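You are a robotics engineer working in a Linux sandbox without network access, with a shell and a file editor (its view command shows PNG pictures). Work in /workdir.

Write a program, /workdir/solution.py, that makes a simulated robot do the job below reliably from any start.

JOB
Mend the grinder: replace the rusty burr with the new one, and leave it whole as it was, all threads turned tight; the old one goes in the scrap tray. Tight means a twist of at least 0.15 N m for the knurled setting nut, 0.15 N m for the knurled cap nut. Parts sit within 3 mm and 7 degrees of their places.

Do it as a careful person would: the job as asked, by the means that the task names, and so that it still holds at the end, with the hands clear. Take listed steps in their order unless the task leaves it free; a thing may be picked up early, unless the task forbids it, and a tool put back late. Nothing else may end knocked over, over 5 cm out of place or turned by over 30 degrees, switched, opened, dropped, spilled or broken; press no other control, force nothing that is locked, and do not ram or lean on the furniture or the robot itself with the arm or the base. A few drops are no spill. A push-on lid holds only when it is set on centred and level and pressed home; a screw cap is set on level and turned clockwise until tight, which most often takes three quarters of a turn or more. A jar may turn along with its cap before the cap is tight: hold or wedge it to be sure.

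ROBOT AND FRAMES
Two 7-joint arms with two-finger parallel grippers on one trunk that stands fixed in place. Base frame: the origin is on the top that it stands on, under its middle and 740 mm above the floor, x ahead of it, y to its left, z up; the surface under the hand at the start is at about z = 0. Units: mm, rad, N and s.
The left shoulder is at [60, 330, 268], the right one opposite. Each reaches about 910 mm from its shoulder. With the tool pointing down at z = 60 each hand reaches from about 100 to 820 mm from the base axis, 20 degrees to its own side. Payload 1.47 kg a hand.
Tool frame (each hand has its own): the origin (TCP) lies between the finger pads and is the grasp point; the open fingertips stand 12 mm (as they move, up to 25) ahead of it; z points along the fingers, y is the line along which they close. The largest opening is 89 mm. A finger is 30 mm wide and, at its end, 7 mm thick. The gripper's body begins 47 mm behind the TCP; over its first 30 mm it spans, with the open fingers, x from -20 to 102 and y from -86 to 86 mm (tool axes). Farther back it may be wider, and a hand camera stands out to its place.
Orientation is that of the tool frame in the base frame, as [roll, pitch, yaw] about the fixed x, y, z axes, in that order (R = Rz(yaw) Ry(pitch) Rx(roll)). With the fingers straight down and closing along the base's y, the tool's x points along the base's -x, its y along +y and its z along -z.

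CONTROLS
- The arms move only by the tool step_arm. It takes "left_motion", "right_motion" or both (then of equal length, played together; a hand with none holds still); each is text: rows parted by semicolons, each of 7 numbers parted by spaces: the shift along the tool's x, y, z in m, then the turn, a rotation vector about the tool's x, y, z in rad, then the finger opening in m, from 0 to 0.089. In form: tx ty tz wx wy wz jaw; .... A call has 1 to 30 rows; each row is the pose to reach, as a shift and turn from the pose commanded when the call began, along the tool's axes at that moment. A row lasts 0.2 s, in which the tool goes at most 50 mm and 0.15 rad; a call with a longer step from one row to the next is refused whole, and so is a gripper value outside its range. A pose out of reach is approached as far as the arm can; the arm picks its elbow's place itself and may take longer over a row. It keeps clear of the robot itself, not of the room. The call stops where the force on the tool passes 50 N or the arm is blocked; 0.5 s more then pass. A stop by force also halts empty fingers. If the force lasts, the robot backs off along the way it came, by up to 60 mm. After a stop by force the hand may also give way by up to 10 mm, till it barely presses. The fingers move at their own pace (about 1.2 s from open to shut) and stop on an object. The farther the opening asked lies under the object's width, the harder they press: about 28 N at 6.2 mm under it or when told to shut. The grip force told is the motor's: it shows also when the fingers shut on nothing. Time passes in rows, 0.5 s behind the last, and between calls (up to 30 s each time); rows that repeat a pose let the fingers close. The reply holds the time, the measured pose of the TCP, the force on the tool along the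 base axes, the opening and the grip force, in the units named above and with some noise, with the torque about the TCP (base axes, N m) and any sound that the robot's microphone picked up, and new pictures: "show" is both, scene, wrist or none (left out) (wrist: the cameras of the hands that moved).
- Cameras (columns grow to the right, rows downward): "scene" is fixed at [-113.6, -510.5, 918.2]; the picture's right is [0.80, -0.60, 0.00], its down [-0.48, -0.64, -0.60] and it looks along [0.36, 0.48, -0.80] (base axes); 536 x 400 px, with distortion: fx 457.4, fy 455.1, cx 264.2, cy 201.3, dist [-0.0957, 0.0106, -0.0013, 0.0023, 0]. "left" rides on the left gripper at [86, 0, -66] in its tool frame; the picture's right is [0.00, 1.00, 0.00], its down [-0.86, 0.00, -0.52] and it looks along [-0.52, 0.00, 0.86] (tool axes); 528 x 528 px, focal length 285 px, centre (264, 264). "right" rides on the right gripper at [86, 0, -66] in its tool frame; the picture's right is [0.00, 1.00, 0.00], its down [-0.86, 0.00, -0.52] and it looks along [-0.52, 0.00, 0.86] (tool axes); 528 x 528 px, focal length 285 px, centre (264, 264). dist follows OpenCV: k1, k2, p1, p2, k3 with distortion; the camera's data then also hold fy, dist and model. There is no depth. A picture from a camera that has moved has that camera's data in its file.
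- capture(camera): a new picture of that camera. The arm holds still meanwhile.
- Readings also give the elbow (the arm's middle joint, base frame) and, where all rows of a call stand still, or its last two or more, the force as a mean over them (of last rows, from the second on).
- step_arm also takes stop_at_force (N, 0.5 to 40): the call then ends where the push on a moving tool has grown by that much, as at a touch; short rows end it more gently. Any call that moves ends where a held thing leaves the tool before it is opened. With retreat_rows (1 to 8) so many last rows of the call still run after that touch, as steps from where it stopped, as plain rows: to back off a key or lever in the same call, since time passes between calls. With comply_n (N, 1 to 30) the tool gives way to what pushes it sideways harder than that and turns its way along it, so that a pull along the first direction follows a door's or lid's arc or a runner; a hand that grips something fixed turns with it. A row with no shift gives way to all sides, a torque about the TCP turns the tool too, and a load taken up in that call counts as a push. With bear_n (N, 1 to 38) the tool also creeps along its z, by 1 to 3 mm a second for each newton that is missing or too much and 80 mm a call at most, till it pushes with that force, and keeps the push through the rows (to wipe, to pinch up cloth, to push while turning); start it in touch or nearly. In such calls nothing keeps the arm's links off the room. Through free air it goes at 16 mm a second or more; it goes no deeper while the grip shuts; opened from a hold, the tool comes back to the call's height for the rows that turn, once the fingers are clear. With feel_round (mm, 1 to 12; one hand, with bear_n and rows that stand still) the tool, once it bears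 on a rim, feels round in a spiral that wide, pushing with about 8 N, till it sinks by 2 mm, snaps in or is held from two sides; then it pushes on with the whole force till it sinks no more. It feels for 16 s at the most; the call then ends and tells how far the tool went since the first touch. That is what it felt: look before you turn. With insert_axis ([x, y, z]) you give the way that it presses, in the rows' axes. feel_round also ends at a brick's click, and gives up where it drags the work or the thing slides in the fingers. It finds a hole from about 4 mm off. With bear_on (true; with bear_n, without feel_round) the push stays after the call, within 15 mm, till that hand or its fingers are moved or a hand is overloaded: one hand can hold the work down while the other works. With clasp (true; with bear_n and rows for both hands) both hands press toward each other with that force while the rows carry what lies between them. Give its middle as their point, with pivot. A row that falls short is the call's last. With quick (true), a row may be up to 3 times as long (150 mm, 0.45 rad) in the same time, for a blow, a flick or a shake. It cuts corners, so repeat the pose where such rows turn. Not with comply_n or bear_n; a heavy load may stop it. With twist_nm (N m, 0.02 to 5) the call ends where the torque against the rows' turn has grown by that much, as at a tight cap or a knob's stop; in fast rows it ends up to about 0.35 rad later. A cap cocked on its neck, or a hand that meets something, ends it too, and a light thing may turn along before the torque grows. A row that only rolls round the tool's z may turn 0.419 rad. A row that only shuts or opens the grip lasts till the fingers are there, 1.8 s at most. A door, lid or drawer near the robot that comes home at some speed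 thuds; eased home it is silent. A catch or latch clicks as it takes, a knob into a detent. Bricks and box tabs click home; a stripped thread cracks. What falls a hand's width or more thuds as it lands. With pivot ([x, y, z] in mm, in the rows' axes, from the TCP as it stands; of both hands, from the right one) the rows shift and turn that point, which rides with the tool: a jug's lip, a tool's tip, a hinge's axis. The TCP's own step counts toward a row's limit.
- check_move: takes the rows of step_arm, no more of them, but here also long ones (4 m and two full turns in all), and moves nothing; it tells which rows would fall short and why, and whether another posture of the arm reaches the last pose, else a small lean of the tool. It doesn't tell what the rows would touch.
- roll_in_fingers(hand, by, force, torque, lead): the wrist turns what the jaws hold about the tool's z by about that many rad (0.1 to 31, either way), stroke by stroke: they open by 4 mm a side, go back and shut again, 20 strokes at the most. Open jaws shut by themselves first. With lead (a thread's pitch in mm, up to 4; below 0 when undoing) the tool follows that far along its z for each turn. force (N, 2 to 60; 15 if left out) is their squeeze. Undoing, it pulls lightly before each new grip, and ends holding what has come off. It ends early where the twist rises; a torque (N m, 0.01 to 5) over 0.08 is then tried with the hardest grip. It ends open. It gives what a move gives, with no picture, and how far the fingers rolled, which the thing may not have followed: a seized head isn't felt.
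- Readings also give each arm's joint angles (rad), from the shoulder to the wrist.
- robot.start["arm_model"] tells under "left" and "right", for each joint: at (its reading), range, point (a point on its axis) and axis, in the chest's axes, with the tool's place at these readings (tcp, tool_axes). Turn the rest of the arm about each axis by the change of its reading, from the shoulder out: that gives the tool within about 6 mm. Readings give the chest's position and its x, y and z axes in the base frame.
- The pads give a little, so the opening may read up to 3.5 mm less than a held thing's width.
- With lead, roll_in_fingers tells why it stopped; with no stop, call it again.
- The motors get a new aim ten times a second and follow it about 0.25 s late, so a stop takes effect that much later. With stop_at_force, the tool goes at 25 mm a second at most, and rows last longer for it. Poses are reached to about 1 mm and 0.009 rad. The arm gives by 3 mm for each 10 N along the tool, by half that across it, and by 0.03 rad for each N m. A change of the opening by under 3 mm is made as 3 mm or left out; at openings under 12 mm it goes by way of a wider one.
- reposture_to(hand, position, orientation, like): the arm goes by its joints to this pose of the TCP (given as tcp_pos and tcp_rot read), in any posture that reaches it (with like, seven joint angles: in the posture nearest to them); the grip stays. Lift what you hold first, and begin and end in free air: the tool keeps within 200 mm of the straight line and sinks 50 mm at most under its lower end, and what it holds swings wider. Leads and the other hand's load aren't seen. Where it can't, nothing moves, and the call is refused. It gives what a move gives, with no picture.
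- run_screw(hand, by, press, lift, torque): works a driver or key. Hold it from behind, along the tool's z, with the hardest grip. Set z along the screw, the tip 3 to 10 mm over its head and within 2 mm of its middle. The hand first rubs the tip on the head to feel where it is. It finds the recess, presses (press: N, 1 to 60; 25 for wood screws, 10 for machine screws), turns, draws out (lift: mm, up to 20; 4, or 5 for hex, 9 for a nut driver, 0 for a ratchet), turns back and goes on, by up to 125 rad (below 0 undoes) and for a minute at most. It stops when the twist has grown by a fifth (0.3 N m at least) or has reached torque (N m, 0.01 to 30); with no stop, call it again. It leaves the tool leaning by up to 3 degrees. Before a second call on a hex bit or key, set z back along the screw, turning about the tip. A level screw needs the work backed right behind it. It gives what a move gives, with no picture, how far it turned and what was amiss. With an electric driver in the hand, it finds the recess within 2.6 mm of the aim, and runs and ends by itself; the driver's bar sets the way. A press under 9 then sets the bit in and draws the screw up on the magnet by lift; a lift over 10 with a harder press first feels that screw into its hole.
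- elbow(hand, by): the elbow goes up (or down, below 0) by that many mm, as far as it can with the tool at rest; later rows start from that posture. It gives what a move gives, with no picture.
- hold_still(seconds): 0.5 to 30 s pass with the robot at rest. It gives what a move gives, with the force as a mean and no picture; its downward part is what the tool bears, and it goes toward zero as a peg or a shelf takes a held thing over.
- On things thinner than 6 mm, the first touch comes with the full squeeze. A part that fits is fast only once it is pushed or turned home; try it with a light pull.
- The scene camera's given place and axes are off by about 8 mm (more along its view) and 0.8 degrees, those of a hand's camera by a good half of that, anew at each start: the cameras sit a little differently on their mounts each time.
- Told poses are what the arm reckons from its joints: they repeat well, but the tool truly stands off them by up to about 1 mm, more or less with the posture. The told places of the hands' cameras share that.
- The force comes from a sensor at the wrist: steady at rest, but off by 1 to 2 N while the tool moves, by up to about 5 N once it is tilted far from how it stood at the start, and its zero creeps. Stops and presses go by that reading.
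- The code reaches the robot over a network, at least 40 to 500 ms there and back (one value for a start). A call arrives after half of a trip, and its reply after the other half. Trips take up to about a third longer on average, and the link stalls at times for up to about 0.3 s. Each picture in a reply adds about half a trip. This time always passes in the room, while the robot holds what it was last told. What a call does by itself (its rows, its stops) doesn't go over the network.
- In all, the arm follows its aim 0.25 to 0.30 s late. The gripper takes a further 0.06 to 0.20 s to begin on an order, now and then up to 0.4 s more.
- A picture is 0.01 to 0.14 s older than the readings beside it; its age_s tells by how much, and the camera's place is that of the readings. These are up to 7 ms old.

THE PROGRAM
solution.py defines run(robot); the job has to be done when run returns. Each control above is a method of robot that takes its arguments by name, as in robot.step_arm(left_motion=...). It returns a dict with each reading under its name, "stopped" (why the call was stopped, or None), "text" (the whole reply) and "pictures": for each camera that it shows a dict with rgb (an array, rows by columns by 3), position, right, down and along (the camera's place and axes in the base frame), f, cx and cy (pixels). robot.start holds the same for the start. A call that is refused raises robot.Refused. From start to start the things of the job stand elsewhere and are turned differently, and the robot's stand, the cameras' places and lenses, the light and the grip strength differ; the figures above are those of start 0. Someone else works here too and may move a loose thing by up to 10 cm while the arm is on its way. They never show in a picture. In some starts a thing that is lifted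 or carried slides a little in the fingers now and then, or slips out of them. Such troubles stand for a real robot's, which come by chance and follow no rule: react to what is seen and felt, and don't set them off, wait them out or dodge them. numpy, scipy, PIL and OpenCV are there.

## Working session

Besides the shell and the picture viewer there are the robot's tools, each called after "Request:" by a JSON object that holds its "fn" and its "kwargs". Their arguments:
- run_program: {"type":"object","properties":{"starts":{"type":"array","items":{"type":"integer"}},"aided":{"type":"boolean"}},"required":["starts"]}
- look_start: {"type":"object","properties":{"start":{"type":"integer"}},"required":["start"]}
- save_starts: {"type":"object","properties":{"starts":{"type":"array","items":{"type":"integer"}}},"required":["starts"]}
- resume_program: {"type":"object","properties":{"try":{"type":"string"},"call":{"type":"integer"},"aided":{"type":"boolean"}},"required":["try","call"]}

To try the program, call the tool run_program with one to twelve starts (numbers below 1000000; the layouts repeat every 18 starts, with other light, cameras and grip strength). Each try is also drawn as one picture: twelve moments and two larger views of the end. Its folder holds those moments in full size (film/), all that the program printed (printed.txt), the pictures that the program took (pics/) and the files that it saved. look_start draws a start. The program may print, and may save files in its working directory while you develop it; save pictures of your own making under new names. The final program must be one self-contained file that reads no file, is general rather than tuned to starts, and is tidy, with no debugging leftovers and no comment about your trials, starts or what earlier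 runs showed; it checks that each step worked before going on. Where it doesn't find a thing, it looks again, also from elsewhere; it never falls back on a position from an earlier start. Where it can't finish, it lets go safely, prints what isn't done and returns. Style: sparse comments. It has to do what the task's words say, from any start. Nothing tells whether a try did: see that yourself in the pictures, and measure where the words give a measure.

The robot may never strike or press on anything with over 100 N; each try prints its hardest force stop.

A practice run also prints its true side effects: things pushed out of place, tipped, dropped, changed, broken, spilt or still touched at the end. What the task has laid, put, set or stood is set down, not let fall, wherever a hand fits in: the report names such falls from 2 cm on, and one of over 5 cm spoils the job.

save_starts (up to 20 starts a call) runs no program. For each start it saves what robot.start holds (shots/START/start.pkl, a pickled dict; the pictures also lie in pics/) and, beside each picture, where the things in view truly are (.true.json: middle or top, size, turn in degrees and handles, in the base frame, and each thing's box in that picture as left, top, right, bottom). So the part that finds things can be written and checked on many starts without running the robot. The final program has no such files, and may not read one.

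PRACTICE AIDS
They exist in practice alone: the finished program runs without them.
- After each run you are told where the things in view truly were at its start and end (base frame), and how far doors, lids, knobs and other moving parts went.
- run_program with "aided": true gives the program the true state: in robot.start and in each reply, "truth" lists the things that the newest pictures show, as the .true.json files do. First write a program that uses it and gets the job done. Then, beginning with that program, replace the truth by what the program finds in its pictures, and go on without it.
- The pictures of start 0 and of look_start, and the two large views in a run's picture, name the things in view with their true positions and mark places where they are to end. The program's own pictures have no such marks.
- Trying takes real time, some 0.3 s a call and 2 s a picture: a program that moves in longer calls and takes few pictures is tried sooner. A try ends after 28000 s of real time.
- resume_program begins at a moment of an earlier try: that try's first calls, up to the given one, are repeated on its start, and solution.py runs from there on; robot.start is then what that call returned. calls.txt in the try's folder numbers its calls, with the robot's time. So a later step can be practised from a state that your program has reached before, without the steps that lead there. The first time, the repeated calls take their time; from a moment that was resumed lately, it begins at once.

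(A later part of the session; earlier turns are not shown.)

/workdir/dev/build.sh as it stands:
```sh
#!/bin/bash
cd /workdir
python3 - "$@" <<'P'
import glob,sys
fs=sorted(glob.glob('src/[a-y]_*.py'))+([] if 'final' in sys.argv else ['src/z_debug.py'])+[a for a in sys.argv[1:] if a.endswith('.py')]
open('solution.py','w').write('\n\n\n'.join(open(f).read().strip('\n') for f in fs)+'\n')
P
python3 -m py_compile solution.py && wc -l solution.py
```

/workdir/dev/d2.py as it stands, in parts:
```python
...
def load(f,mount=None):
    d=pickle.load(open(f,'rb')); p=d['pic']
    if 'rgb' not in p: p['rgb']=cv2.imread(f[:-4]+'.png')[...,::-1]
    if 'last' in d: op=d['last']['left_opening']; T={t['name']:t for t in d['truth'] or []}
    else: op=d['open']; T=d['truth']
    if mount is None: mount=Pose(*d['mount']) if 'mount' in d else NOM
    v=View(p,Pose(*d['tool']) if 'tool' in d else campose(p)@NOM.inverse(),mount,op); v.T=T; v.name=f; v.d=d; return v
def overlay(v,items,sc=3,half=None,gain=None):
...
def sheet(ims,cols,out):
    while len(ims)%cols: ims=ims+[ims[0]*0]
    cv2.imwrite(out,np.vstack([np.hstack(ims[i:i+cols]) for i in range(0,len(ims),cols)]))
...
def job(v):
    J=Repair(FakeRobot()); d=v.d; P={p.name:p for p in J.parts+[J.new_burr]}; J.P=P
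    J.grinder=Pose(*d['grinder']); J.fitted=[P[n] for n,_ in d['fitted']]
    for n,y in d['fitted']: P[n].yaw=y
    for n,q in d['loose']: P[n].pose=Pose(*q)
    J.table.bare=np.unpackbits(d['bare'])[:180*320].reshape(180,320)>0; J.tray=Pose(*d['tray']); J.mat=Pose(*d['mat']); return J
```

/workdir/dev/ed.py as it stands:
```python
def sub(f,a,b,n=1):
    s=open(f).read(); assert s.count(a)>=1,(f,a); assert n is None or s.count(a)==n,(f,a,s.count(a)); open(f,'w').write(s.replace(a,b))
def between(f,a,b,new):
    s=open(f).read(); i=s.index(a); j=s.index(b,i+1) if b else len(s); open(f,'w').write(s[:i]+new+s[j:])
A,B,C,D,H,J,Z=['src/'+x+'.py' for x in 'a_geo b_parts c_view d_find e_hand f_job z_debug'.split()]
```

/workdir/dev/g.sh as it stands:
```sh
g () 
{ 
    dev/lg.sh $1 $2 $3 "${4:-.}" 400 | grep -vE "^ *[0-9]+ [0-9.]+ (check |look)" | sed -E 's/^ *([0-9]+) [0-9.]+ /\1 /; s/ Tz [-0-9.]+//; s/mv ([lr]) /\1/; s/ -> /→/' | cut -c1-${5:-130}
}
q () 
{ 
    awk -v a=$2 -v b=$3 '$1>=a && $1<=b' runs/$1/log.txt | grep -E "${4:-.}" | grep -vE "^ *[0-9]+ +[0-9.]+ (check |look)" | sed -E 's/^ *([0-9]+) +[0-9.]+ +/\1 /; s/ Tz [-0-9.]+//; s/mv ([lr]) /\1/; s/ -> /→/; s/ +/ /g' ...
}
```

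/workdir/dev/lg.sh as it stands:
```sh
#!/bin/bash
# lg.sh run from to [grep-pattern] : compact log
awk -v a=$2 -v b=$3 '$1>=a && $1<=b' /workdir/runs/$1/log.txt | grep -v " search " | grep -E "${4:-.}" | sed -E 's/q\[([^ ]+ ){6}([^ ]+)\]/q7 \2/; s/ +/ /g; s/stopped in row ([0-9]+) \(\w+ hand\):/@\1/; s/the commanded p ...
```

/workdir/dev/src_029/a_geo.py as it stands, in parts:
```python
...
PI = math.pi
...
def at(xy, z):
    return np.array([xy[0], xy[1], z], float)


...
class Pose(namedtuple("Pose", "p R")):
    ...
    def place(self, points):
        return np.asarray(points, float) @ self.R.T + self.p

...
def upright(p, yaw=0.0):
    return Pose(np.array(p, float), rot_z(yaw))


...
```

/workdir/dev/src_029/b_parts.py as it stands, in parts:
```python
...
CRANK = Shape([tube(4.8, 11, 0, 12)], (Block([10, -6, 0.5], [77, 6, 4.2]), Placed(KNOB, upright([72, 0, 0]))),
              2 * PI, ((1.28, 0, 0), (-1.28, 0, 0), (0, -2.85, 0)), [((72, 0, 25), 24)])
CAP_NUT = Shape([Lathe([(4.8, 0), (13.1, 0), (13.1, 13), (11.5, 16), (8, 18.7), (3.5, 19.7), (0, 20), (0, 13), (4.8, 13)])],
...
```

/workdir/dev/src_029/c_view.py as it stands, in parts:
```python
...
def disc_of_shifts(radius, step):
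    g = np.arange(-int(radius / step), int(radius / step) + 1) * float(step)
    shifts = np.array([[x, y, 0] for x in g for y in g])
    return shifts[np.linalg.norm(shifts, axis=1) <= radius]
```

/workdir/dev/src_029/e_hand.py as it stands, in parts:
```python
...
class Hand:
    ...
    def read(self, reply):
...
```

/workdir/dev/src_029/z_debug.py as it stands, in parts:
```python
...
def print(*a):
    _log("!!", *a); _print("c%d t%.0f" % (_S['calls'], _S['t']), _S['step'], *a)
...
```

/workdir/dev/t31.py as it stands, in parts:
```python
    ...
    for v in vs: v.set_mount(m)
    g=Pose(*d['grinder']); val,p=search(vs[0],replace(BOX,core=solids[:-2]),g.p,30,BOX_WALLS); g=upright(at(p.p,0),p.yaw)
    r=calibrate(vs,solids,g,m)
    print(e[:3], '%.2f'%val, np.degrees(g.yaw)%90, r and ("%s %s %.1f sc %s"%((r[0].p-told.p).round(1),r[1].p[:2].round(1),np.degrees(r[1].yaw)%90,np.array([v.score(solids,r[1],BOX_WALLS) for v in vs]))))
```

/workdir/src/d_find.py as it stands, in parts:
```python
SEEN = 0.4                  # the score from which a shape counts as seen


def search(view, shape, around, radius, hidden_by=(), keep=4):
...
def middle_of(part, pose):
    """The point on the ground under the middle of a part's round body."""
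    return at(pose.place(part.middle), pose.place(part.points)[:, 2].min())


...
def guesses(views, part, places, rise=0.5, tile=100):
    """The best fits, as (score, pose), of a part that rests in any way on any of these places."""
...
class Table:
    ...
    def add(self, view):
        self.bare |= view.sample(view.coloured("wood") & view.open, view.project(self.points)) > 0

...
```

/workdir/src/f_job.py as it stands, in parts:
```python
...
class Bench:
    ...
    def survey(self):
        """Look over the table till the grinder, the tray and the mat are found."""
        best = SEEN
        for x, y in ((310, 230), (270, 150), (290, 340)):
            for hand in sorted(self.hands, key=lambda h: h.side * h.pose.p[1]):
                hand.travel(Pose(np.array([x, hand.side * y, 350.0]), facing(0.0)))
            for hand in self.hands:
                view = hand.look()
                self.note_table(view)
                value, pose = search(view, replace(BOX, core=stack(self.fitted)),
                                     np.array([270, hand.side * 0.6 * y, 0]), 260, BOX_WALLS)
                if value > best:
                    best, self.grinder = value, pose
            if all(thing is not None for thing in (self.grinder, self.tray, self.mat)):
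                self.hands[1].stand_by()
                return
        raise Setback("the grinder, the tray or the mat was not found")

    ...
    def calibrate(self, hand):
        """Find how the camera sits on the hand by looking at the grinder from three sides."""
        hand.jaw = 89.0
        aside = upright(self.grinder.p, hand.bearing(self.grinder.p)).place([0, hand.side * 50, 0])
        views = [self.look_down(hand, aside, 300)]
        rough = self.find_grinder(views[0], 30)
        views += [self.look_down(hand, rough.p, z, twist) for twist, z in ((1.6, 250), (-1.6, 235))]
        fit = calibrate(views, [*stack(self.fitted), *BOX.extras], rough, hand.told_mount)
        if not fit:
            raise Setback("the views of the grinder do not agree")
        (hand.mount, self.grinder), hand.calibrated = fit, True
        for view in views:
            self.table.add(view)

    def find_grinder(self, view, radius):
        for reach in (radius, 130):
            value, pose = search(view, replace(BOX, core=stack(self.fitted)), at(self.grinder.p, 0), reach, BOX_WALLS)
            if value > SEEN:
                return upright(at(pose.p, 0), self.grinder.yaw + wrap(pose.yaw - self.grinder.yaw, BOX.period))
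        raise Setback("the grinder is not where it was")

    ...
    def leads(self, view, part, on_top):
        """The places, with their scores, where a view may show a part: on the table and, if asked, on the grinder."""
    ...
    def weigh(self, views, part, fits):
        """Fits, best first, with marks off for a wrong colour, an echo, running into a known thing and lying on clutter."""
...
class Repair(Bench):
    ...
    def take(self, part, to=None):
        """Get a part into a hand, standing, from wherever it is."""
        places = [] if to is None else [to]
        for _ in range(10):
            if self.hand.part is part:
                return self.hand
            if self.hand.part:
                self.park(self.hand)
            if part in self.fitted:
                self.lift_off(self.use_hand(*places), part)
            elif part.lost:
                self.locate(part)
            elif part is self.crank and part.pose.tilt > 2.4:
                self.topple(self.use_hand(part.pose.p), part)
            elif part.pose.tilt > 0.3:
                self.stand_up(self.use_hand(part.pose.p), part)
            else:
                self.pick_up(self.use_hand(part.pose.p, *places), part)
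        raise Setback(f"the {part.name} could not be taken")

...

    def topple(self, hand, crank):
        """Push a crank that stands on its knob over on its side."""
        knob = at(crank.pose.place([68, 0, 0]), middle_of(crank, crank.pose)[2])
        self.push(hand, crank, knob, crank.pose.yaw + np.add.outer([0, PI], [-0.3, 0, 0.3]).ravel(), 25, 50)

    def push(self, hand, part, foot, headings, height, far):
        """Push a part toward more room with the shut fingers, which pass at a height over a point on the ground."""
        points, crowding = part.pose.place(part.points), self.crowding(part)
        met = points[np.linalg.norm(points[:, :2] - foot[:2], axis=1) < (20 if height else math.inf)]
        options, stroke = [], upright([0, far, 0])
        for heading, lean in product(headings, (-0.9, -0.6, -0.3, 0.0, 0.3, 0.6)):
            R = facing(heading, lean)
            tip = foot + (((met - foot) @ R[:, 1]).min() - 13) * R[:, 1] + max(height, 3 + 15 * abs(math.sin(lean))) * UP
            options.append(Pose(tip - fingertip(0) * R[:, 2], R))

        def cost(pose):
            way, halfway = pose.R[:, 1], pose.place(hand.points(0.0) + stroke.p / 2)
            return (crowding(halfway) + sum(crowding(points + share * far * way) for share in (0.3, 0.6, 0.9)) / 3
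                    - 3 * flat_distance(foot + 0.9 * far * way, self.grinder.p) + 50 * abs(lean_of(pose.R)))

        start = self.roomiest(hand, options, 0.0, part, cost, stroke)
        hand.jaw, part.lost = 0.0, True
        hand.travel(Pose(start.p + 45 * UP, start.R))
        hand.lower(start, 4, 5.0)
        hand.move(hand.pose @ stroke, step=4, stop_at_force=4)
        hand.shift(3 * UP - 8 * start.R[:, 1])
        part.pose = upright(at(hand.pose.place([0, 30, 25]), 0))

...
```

```bash
cd /workdir; python3 - <<'E'
exec(open('dev/ed.py').read())
sub(B,"(0, -2.85, 0)), [","(0, -2.85, 0), (0, -PI / 2, 0)), [")
sub(J,"part is self.crank and part.pose.tilt > 2.4:","part is self.crank and (part.pose.tilt > 2.4 or part.pose.R[2, 0] > 0.7):")
between(J,"    def topple(","    def push(",'''    def topple(self, hand, crank):
        """Push a crank that stands on its knob or on end over on its side."""
        pose, ground = crank.pose, middle_of(crank, crank.pose)[2]
        headings = math.atan2(pose.R[1, 1], pose.R[0, 1]) + np.add.outer([-PI / 2, PI / 2], [-0.3, 0, 0.3]).ravel()
        self.push(hand, crank, at(pose.place([68, 0, 0]), ground), headings, 0.7 * np.ptp(pose.place(crank.points)[:, 2]), 50)

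''')
sub(J,"        best = SEEN\n","        best = GLIMPSED\n")
sub(J,"self.find_grinder(views[0], 30)","self.find_grinder(views[0], 30, GLIMPSED)")
sub(J,"    def find_grinder(self, view, radius):","    def find_grinder(self, view, radius, least=SEEN):")
sub(J,"""BOX_WALLS)
            if value > SEEN:
                return upright(""","""BOX_WALLS)
            if value > least:
                return upright(""")
sub(D,"SEEN = 0.4                  # the score from which a shape counts as seen\n","SEEN = 0.4                  # the score from which a shape counts as seen\nGLIMPSED = 0.3              # and the same before the camera's mount is known\n")
E
source dev/g.sh; grep -nE "!!|== (locate|inspect|plan_search|topple|stand_up)|weigh| inspect crank|look " runs/029_start56/log.txt | sed -E 's/ +/ /g' | awk '/left the/{f=1} f' | cut -c1-140 | head -60
```

```text
487: 356 755.8 !! the crank has left the left hand
491: 357 756.6 == locate crank
494: 360 759.7 look 043_l [ 309.7 -220.1 233.5]
496: 360 759.7 weigh 0.28 [ 119. -337. -0.] t71 | 0.23 [ 115. -330. -1.] t1 | 0.23 [ 450. -283. 1.] t73
501: 365 789.0 look 044_l [ 309.9 -220.1 234. ]
503: 365 789.0 weigh 0.27 [ 376. -357. 0.] t73 | 0.20 [ 412. -366. -0.] t72 | 0.16 [ 224. -188. -0.] t75
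508: 370 821.5 look 045_l [ 309.8 -219.8 234.5]
510: 370 821.5 weigh 0.19 [ 428. -374. 0.] t75 | 0.02 [ 515. -298. -0.] t77 | -0.14 [ 233. -178. 0.] t78
511: 370 821.5 == inspect crank
579: 437 859.6 inspect crank False [ 309.8 -220.1 0. ] y0.0 t0.0 mid [ 309.8 -220.1 0. ] 
580: 437 859.6 == inspect crank
587: 444 877.6 look 046_r [ 375.9 -357.5 105.2]
593: 450 887.2 look 047_r [ 375.9 -357.6 145.1]
595: 450 887.2 weigh 0.18 [ 400. -357. 0.] t70 | 0.10 [ 383. -366. 1.] t77 | 0.10 [ 400. -359. -2.] t164
596: 450 887.2 inspect crank False [ 309.8 -220.1 0. ] y0.0 t0.0 mid [ 309.8 -220.1 0. ] 
597: 450 887.2 == inspect crank
601: 454 904.9 look 048_r [ 450.2 -282.6 145.4]
607: 460 912.2 look 049_r [ 450.2 -282.8 195.3]
609: 460 912.2 weigh -0.01 [ 456. -262. -3.] t162 | -0.03 [ 469. -267. -0.] t74 | -0.13 [ 443. -262. -11.] t84
610: 460 912.2 inspect crank False [ 309.8 -220.1 0. ] y0.0 t0.0 mid [ 309.8 -220.1 0. ] 
621: 471 939.5 look 050_l [ 180.3 -140.8 239.7]
624: 471 939.5 weigh 0.42 [ 96. -283. -0.] t71 | 0.28 [226. 115. -0.] t73 | 0.27 [226. 123. -1.] t1
629: 476 961.0 look 051_l [ 180.8 -140.4 239.2]
631: 476 961.0 weigh 0.24 [ 129. -338. 1.] t74 | 0.24 [ 355. -284. -0.] t76 | 0.17 [ 348. -249. 0.] t74
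636: 481 983.7 look 052_l [ 180.3 -140.1 240.1]
638: 481 983.7 weigh 0.51 [ 364. -253. 0.] t78 | 0.51 [ 355. -251. -0.] t78 | 0.36 [ 101. -286. -0.] t72
639: 481 983.7 == inspect crank
650: 492 1034.1 look 053_r [ 363.2 -252.8 106.3]
657: 499 1044.8 look 054_r [ 363.6 -253. 105.6]
659: 499 1044.8 weigh 0.24 [ 362. -257. -1.] t9 | 0.20 [ 359. -256. -3.] t162 | 0.08 [ 377. -266. -1.] t72
660: 499 1044.8 inspect crank False [ 309.8 -220.1 0. ] y0.0 t0.0 mid [ 309.8 -220.1 0. ] 
661: 499 1044.8 == inspect crank
668: 506 1065.0 look 055_r [ 354.2 -251.2 105.2]
675: 513 1075.9 look 056_r [ 354.9 -251.7 104.8]
677: 513 1075.9 weigh 0.19 [ 364. -253. -1.] t7 | 0.13 [ 370. -265. -3.] t162 | 0.07 [ 370. -259. -2.] t71
678: 513 1075.9 inspect crank False [ 309.8 -220.1 0. ] y0.0 t0.0 mid [ 309.8 -220.1 0. ] 
679: 513 1075.9 == inspect crank
740: 573 1075.9 inspect crank False [ 309.8 -220.1 0. ] y0.0 t0.0 mid [ 309.8 -220.1 0. ] 
741: 573 1075.9 == inspect crank
751: 583 1107.7 look 057_l [226.7 115.3 144.5]
757: 589 1116.1 look 058_l [226.4 114.6 144.4]
759: 589 1116.1 weigh -0.15 [221. 131. 0.] t3 | -0.55 [226. 132. -5.] t165 | -0.76 [236. 125. 4.] t77
760: 589 1116.1 inspect crank False [ 309.8 -220.1 0. ] y0.0 t0.0 mid [ 309.8 -220.1 0. ] 
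763: 592 1132.7 look 059_l [299.8 -0.4 340.7]
765: 592 1132.7 weigh 0.24 [ 448. -203. 0.] t78 | 0.23 [ 452. -197. 1.] t75 | 0.03 [237. 125. 0.] t73
770: 597 1150.8 look 060_l [299.3 -0.1 340. ]
772: 597 1150.8 weigh 0.33 [ 351. -253. 0.] t76 | 0.17 [453. 83. -1.] t68 | 0.07 [454. 51. -2.] t67
777: 602 1169.2 look 061_l [299.8 250.6 339.9]
779: 602 1169.2 weigh 0.16 [453. 70. 1.] t74 | 0.13 [454. 41. -2.] t71 | 0.04 [452. 27. 1.] t73
784: 607 1184.0 look 062_l [300.4 249.8 340.3]
786: 607 1184.0 weigh 0.38 [453. 92. -1.] t68 | 0.26 [546. 171. 0.] t74 | 0.25 [452. 47. -0.] t69
791: 612 1206.0 look 063_l [ 218.9 -250.2 338.9]
793: 612 1206.0 weigh 0.28 [ 344. -245. 0.] t74 | 0.21 [ 129. -343. -0.] t74 | 0.18 [ 414. -368. 0.] t77
798: 617 1226.5 look 064_l [ 219. -249.9 339.3]
800: 617 1226.5 weigh 0.23 [ 113. -330. -1.] t1 | 0.23 [ 117. -331. -0.] t163 | 0.17 [ 381. -468. 1.] t72
801: 617 1226.5 == inspect crank
807: 623 1251.4 look 065_l [452.6 92.9 254.9]
812: 628 1255.1 look 066_l [452.9 92.4 254.9]
814: 628 1255.1 weigh 0.11 [461. 90. -1.] t3 | 0.09 [461. 94. -2.] t162 | 0.06 [458. 71. -3.] t77
815: 628 1255.1 inspect crank False [ 309.8 -220.1 0. ] y0.0 t0.0 mid [ 309.8 -220.1 0. ] 
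```

```bash
cd /workdir; cat > dev/t32.py <<'E'
exec(open('dev/t14.py').read().split("if __name__")[0])
R='runs/029_start56/'
for n in ('043_l','044_l','045_l','052_l','060_l'):
    v=load(R+n+'.pkl'); J=job(v); t=time.time()
    print(n,[(round(a,2),b.round()) for a,b in J.leads(v,J.crank,False)],'%.1f'%(time.time()-t))
ims=[]
for a,b,p in (('053_r','054_r',(364,-253,0)),('055_r','056_r',(355,-251,0))):
    vs=[load(R+a+'.pkl'),load(R+b+'.pkl')]; J=job(vs[0]); p=np.array(p,float)
    fits=J.weigh(vs,J.crank,guesses(vs,J.crank,p+disc_of_shifts(25,1.5),3.0,2000))
    print([(round(s,2),middle_of(J.crank,q).round(),round(math.degrees(q.tilt)),q.R[2,0].round(2)) for s,q in fits[:3]])
    ims+=[overlay(v,[(J.crank.solids,fits[0][1])],1) for v in vs]
sheet(ims,2,'v/a.png')
E
python3 dev/t32.py
```

```text
043_l [(np.float64(0.4), array([ 352., -250.,   -0.])), (np.float64(0.28), array([ 119., -337.,   -0.])), (np.float64(0.23), array([ 460., -286.,   -0.]))] 31.6
044_l [(np.float64(0.27), array([ 376., -357.,    0.])), (np.float64(0.2), array([ 412., -366.,   -0.])), (np.float64(0.05), array([ 326., -410.,   -0.]))] 36.5
045_l [(np.float64(0.19), array([ 428., -374.,    0.])), (np.float64(0.09), array([ 411., -366.,   -0.])), (np.float64(0.01), array([ 250., -163.,   -0.]))] 28.5
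052_l [(np.float64(0.54), array([ 366., -254.,    0.])), (np.float64(0.51), array([ 364., -253.,    0.])), (np.float64(0.51), array([ 370., -255.,    0.]))] 35.6
060_l [(np.float64(0.33), array([ 351., -253.,    0.])), (np.float64(0.17), array([453.,  83.,  -1.])), (np.float64(0.07), array([454.,  51.,  -2.]))] 12.8
[(np.float64(0.23), array([ 362., -257.,   -2.]), 7, np.float64(0.02)), (np.float64(0.22), array([ 359., -256.,   -2.]), 162, np.float64(0.3)), (np.float64(0.18), array([ 357., -260.,   -0.]), 89, np.float64(1.0))]
[(np.float64(0.2), array([ 338., -248.,   -1.]), 89, np.float64(1.0)), (np.float64(0.17), array([ 363., -252.,   -4.]), 4, np.float64(-0.05)), (np.float64(0.14), array([ 370., -263.,   -2.]), 167, np.float64(0.23))]
```

View /workdir/v/a.png

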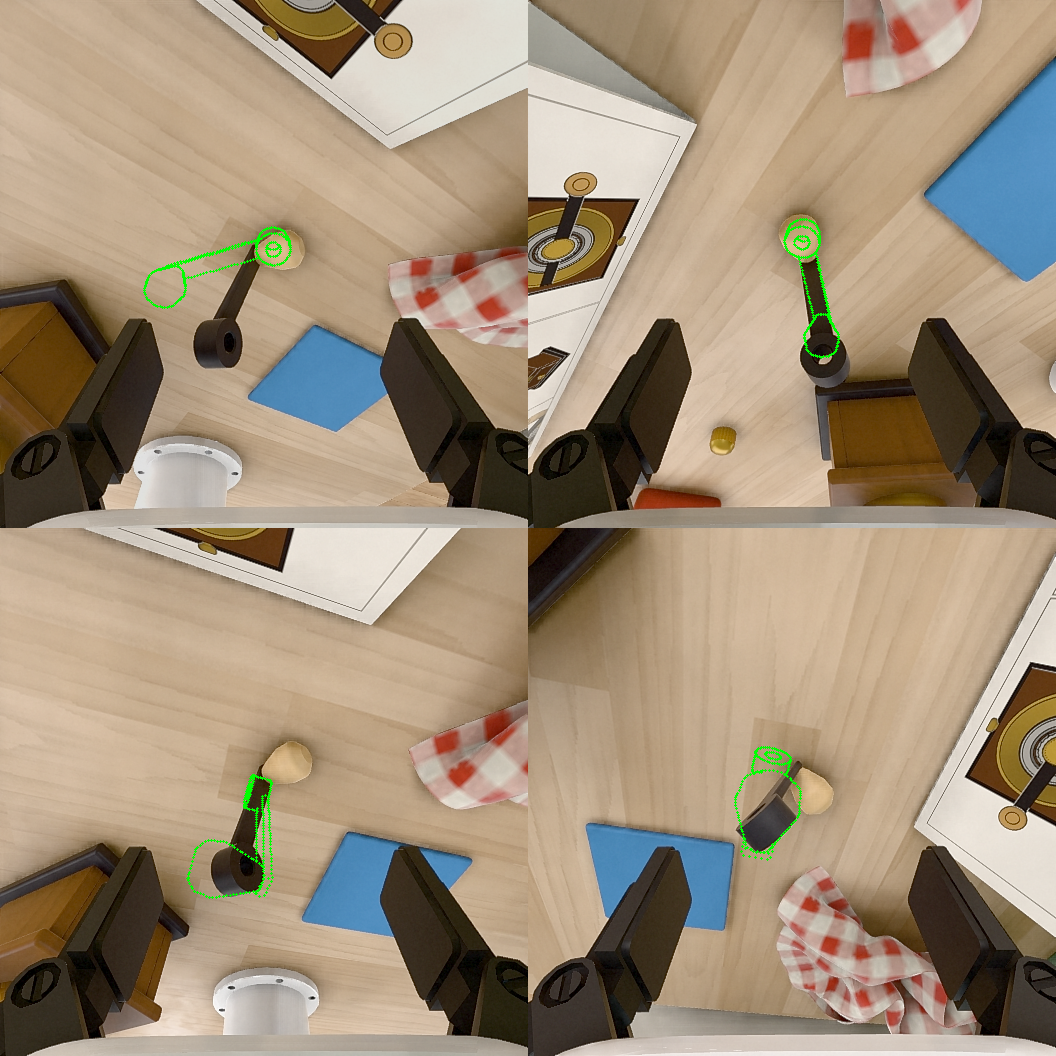

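```bash
cd /workdir; python3 - <<'E'
exec(open('dev/ed.py').read())
sub(B,"(0, -PI / 2, 0)), [","(0, 1.24, 0)), [")
sub(J,"part.pose.R[2, 0] > 0.7","part.pose.R[2, 0] < -0.7")
between(J,"    def topple(","    def push(",'''    def topple(self, hand, crank):
        """Push a crank that stands on its knob over on its side."""
        points, across = crank.pose.place(crank.points), crank.pose.R[:, 1]
        ground, height = points[:, 2].min(), 0.7 * np.ptp(points[:, 2])
        foot = at(points[abs(points[:, 2] - ground - height) < 3].mean(axis=0), ground)
        headings = math.atan2(across[1], across[0]) + np.add.outer([-PI / 2, PI / 2], [-0.3, 0, 0.3]).ravel()
        self.push(hand, crank, foot, headings, height, 50)

''')
E
python3 dev/t32.py
```

```text
043_l [(np.float64(0.75), array([ 338., -240.,   -1.])), (np.float64(0.28), array([ 119., -337.,   -0.])), (np.float64(0.23), array([ 450., -283.,    1.]))] 25.8
044_l [(np.float64(0.2), array([ 412., -366.,   -0.])), (np.float64(-0.11), array([ 240., -174.,    0.])), (np.float64(-0.16), array([ 243., -117.,   -0.]))] 32.3
045_l [(np.float64(0.23), array([ 447., -372.,   -1.])), (np.float64(0.19), array([ 428., -374.,    0.])), (np.float64(0.14), array([ 439., -371.,   -0.]))] 27.4
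052_l [(np.float64(0.51), array([ 364., -253.,    0.])), (np.float64(0.51), array([ 355., -251.,   -0.])), (np.float64(0.36), array([ 101., -286.,   -0.]))] 38.3
060_l [(np.float64(0.33), array([ 351., -253.,    0.])), (np.float64(0.17), array([453.,  83.,  -1.])), (np.float64(0.07), array([454.,  51.,  -2.]))] 14.4
[(np.float64(0.38), array([ 340., -241.,   -2.]), 74, np.float64(-0.96)), (np.float64(0.23), array([ 362., -257.,   -2.]), 7, np.float64(0.02)), (np.float64(0.22), array([ 359., -256.,   -2.]), 162, np.float64(0.3))]
[(np.float64(0.49), array([ 335., -240.,    1.]), 73, np.float64(-0.96)), (np.float64(0.17), array([ 363., -252.,   -4.]), 4, np.float64(-0.05)), (np.float64(0.14), array([ 370., -263.,   -2.]), 167, np.float64(0.23))]
```

```bash
cd /workdir; dev/build.sh
```

```text
1873 solution.py
```

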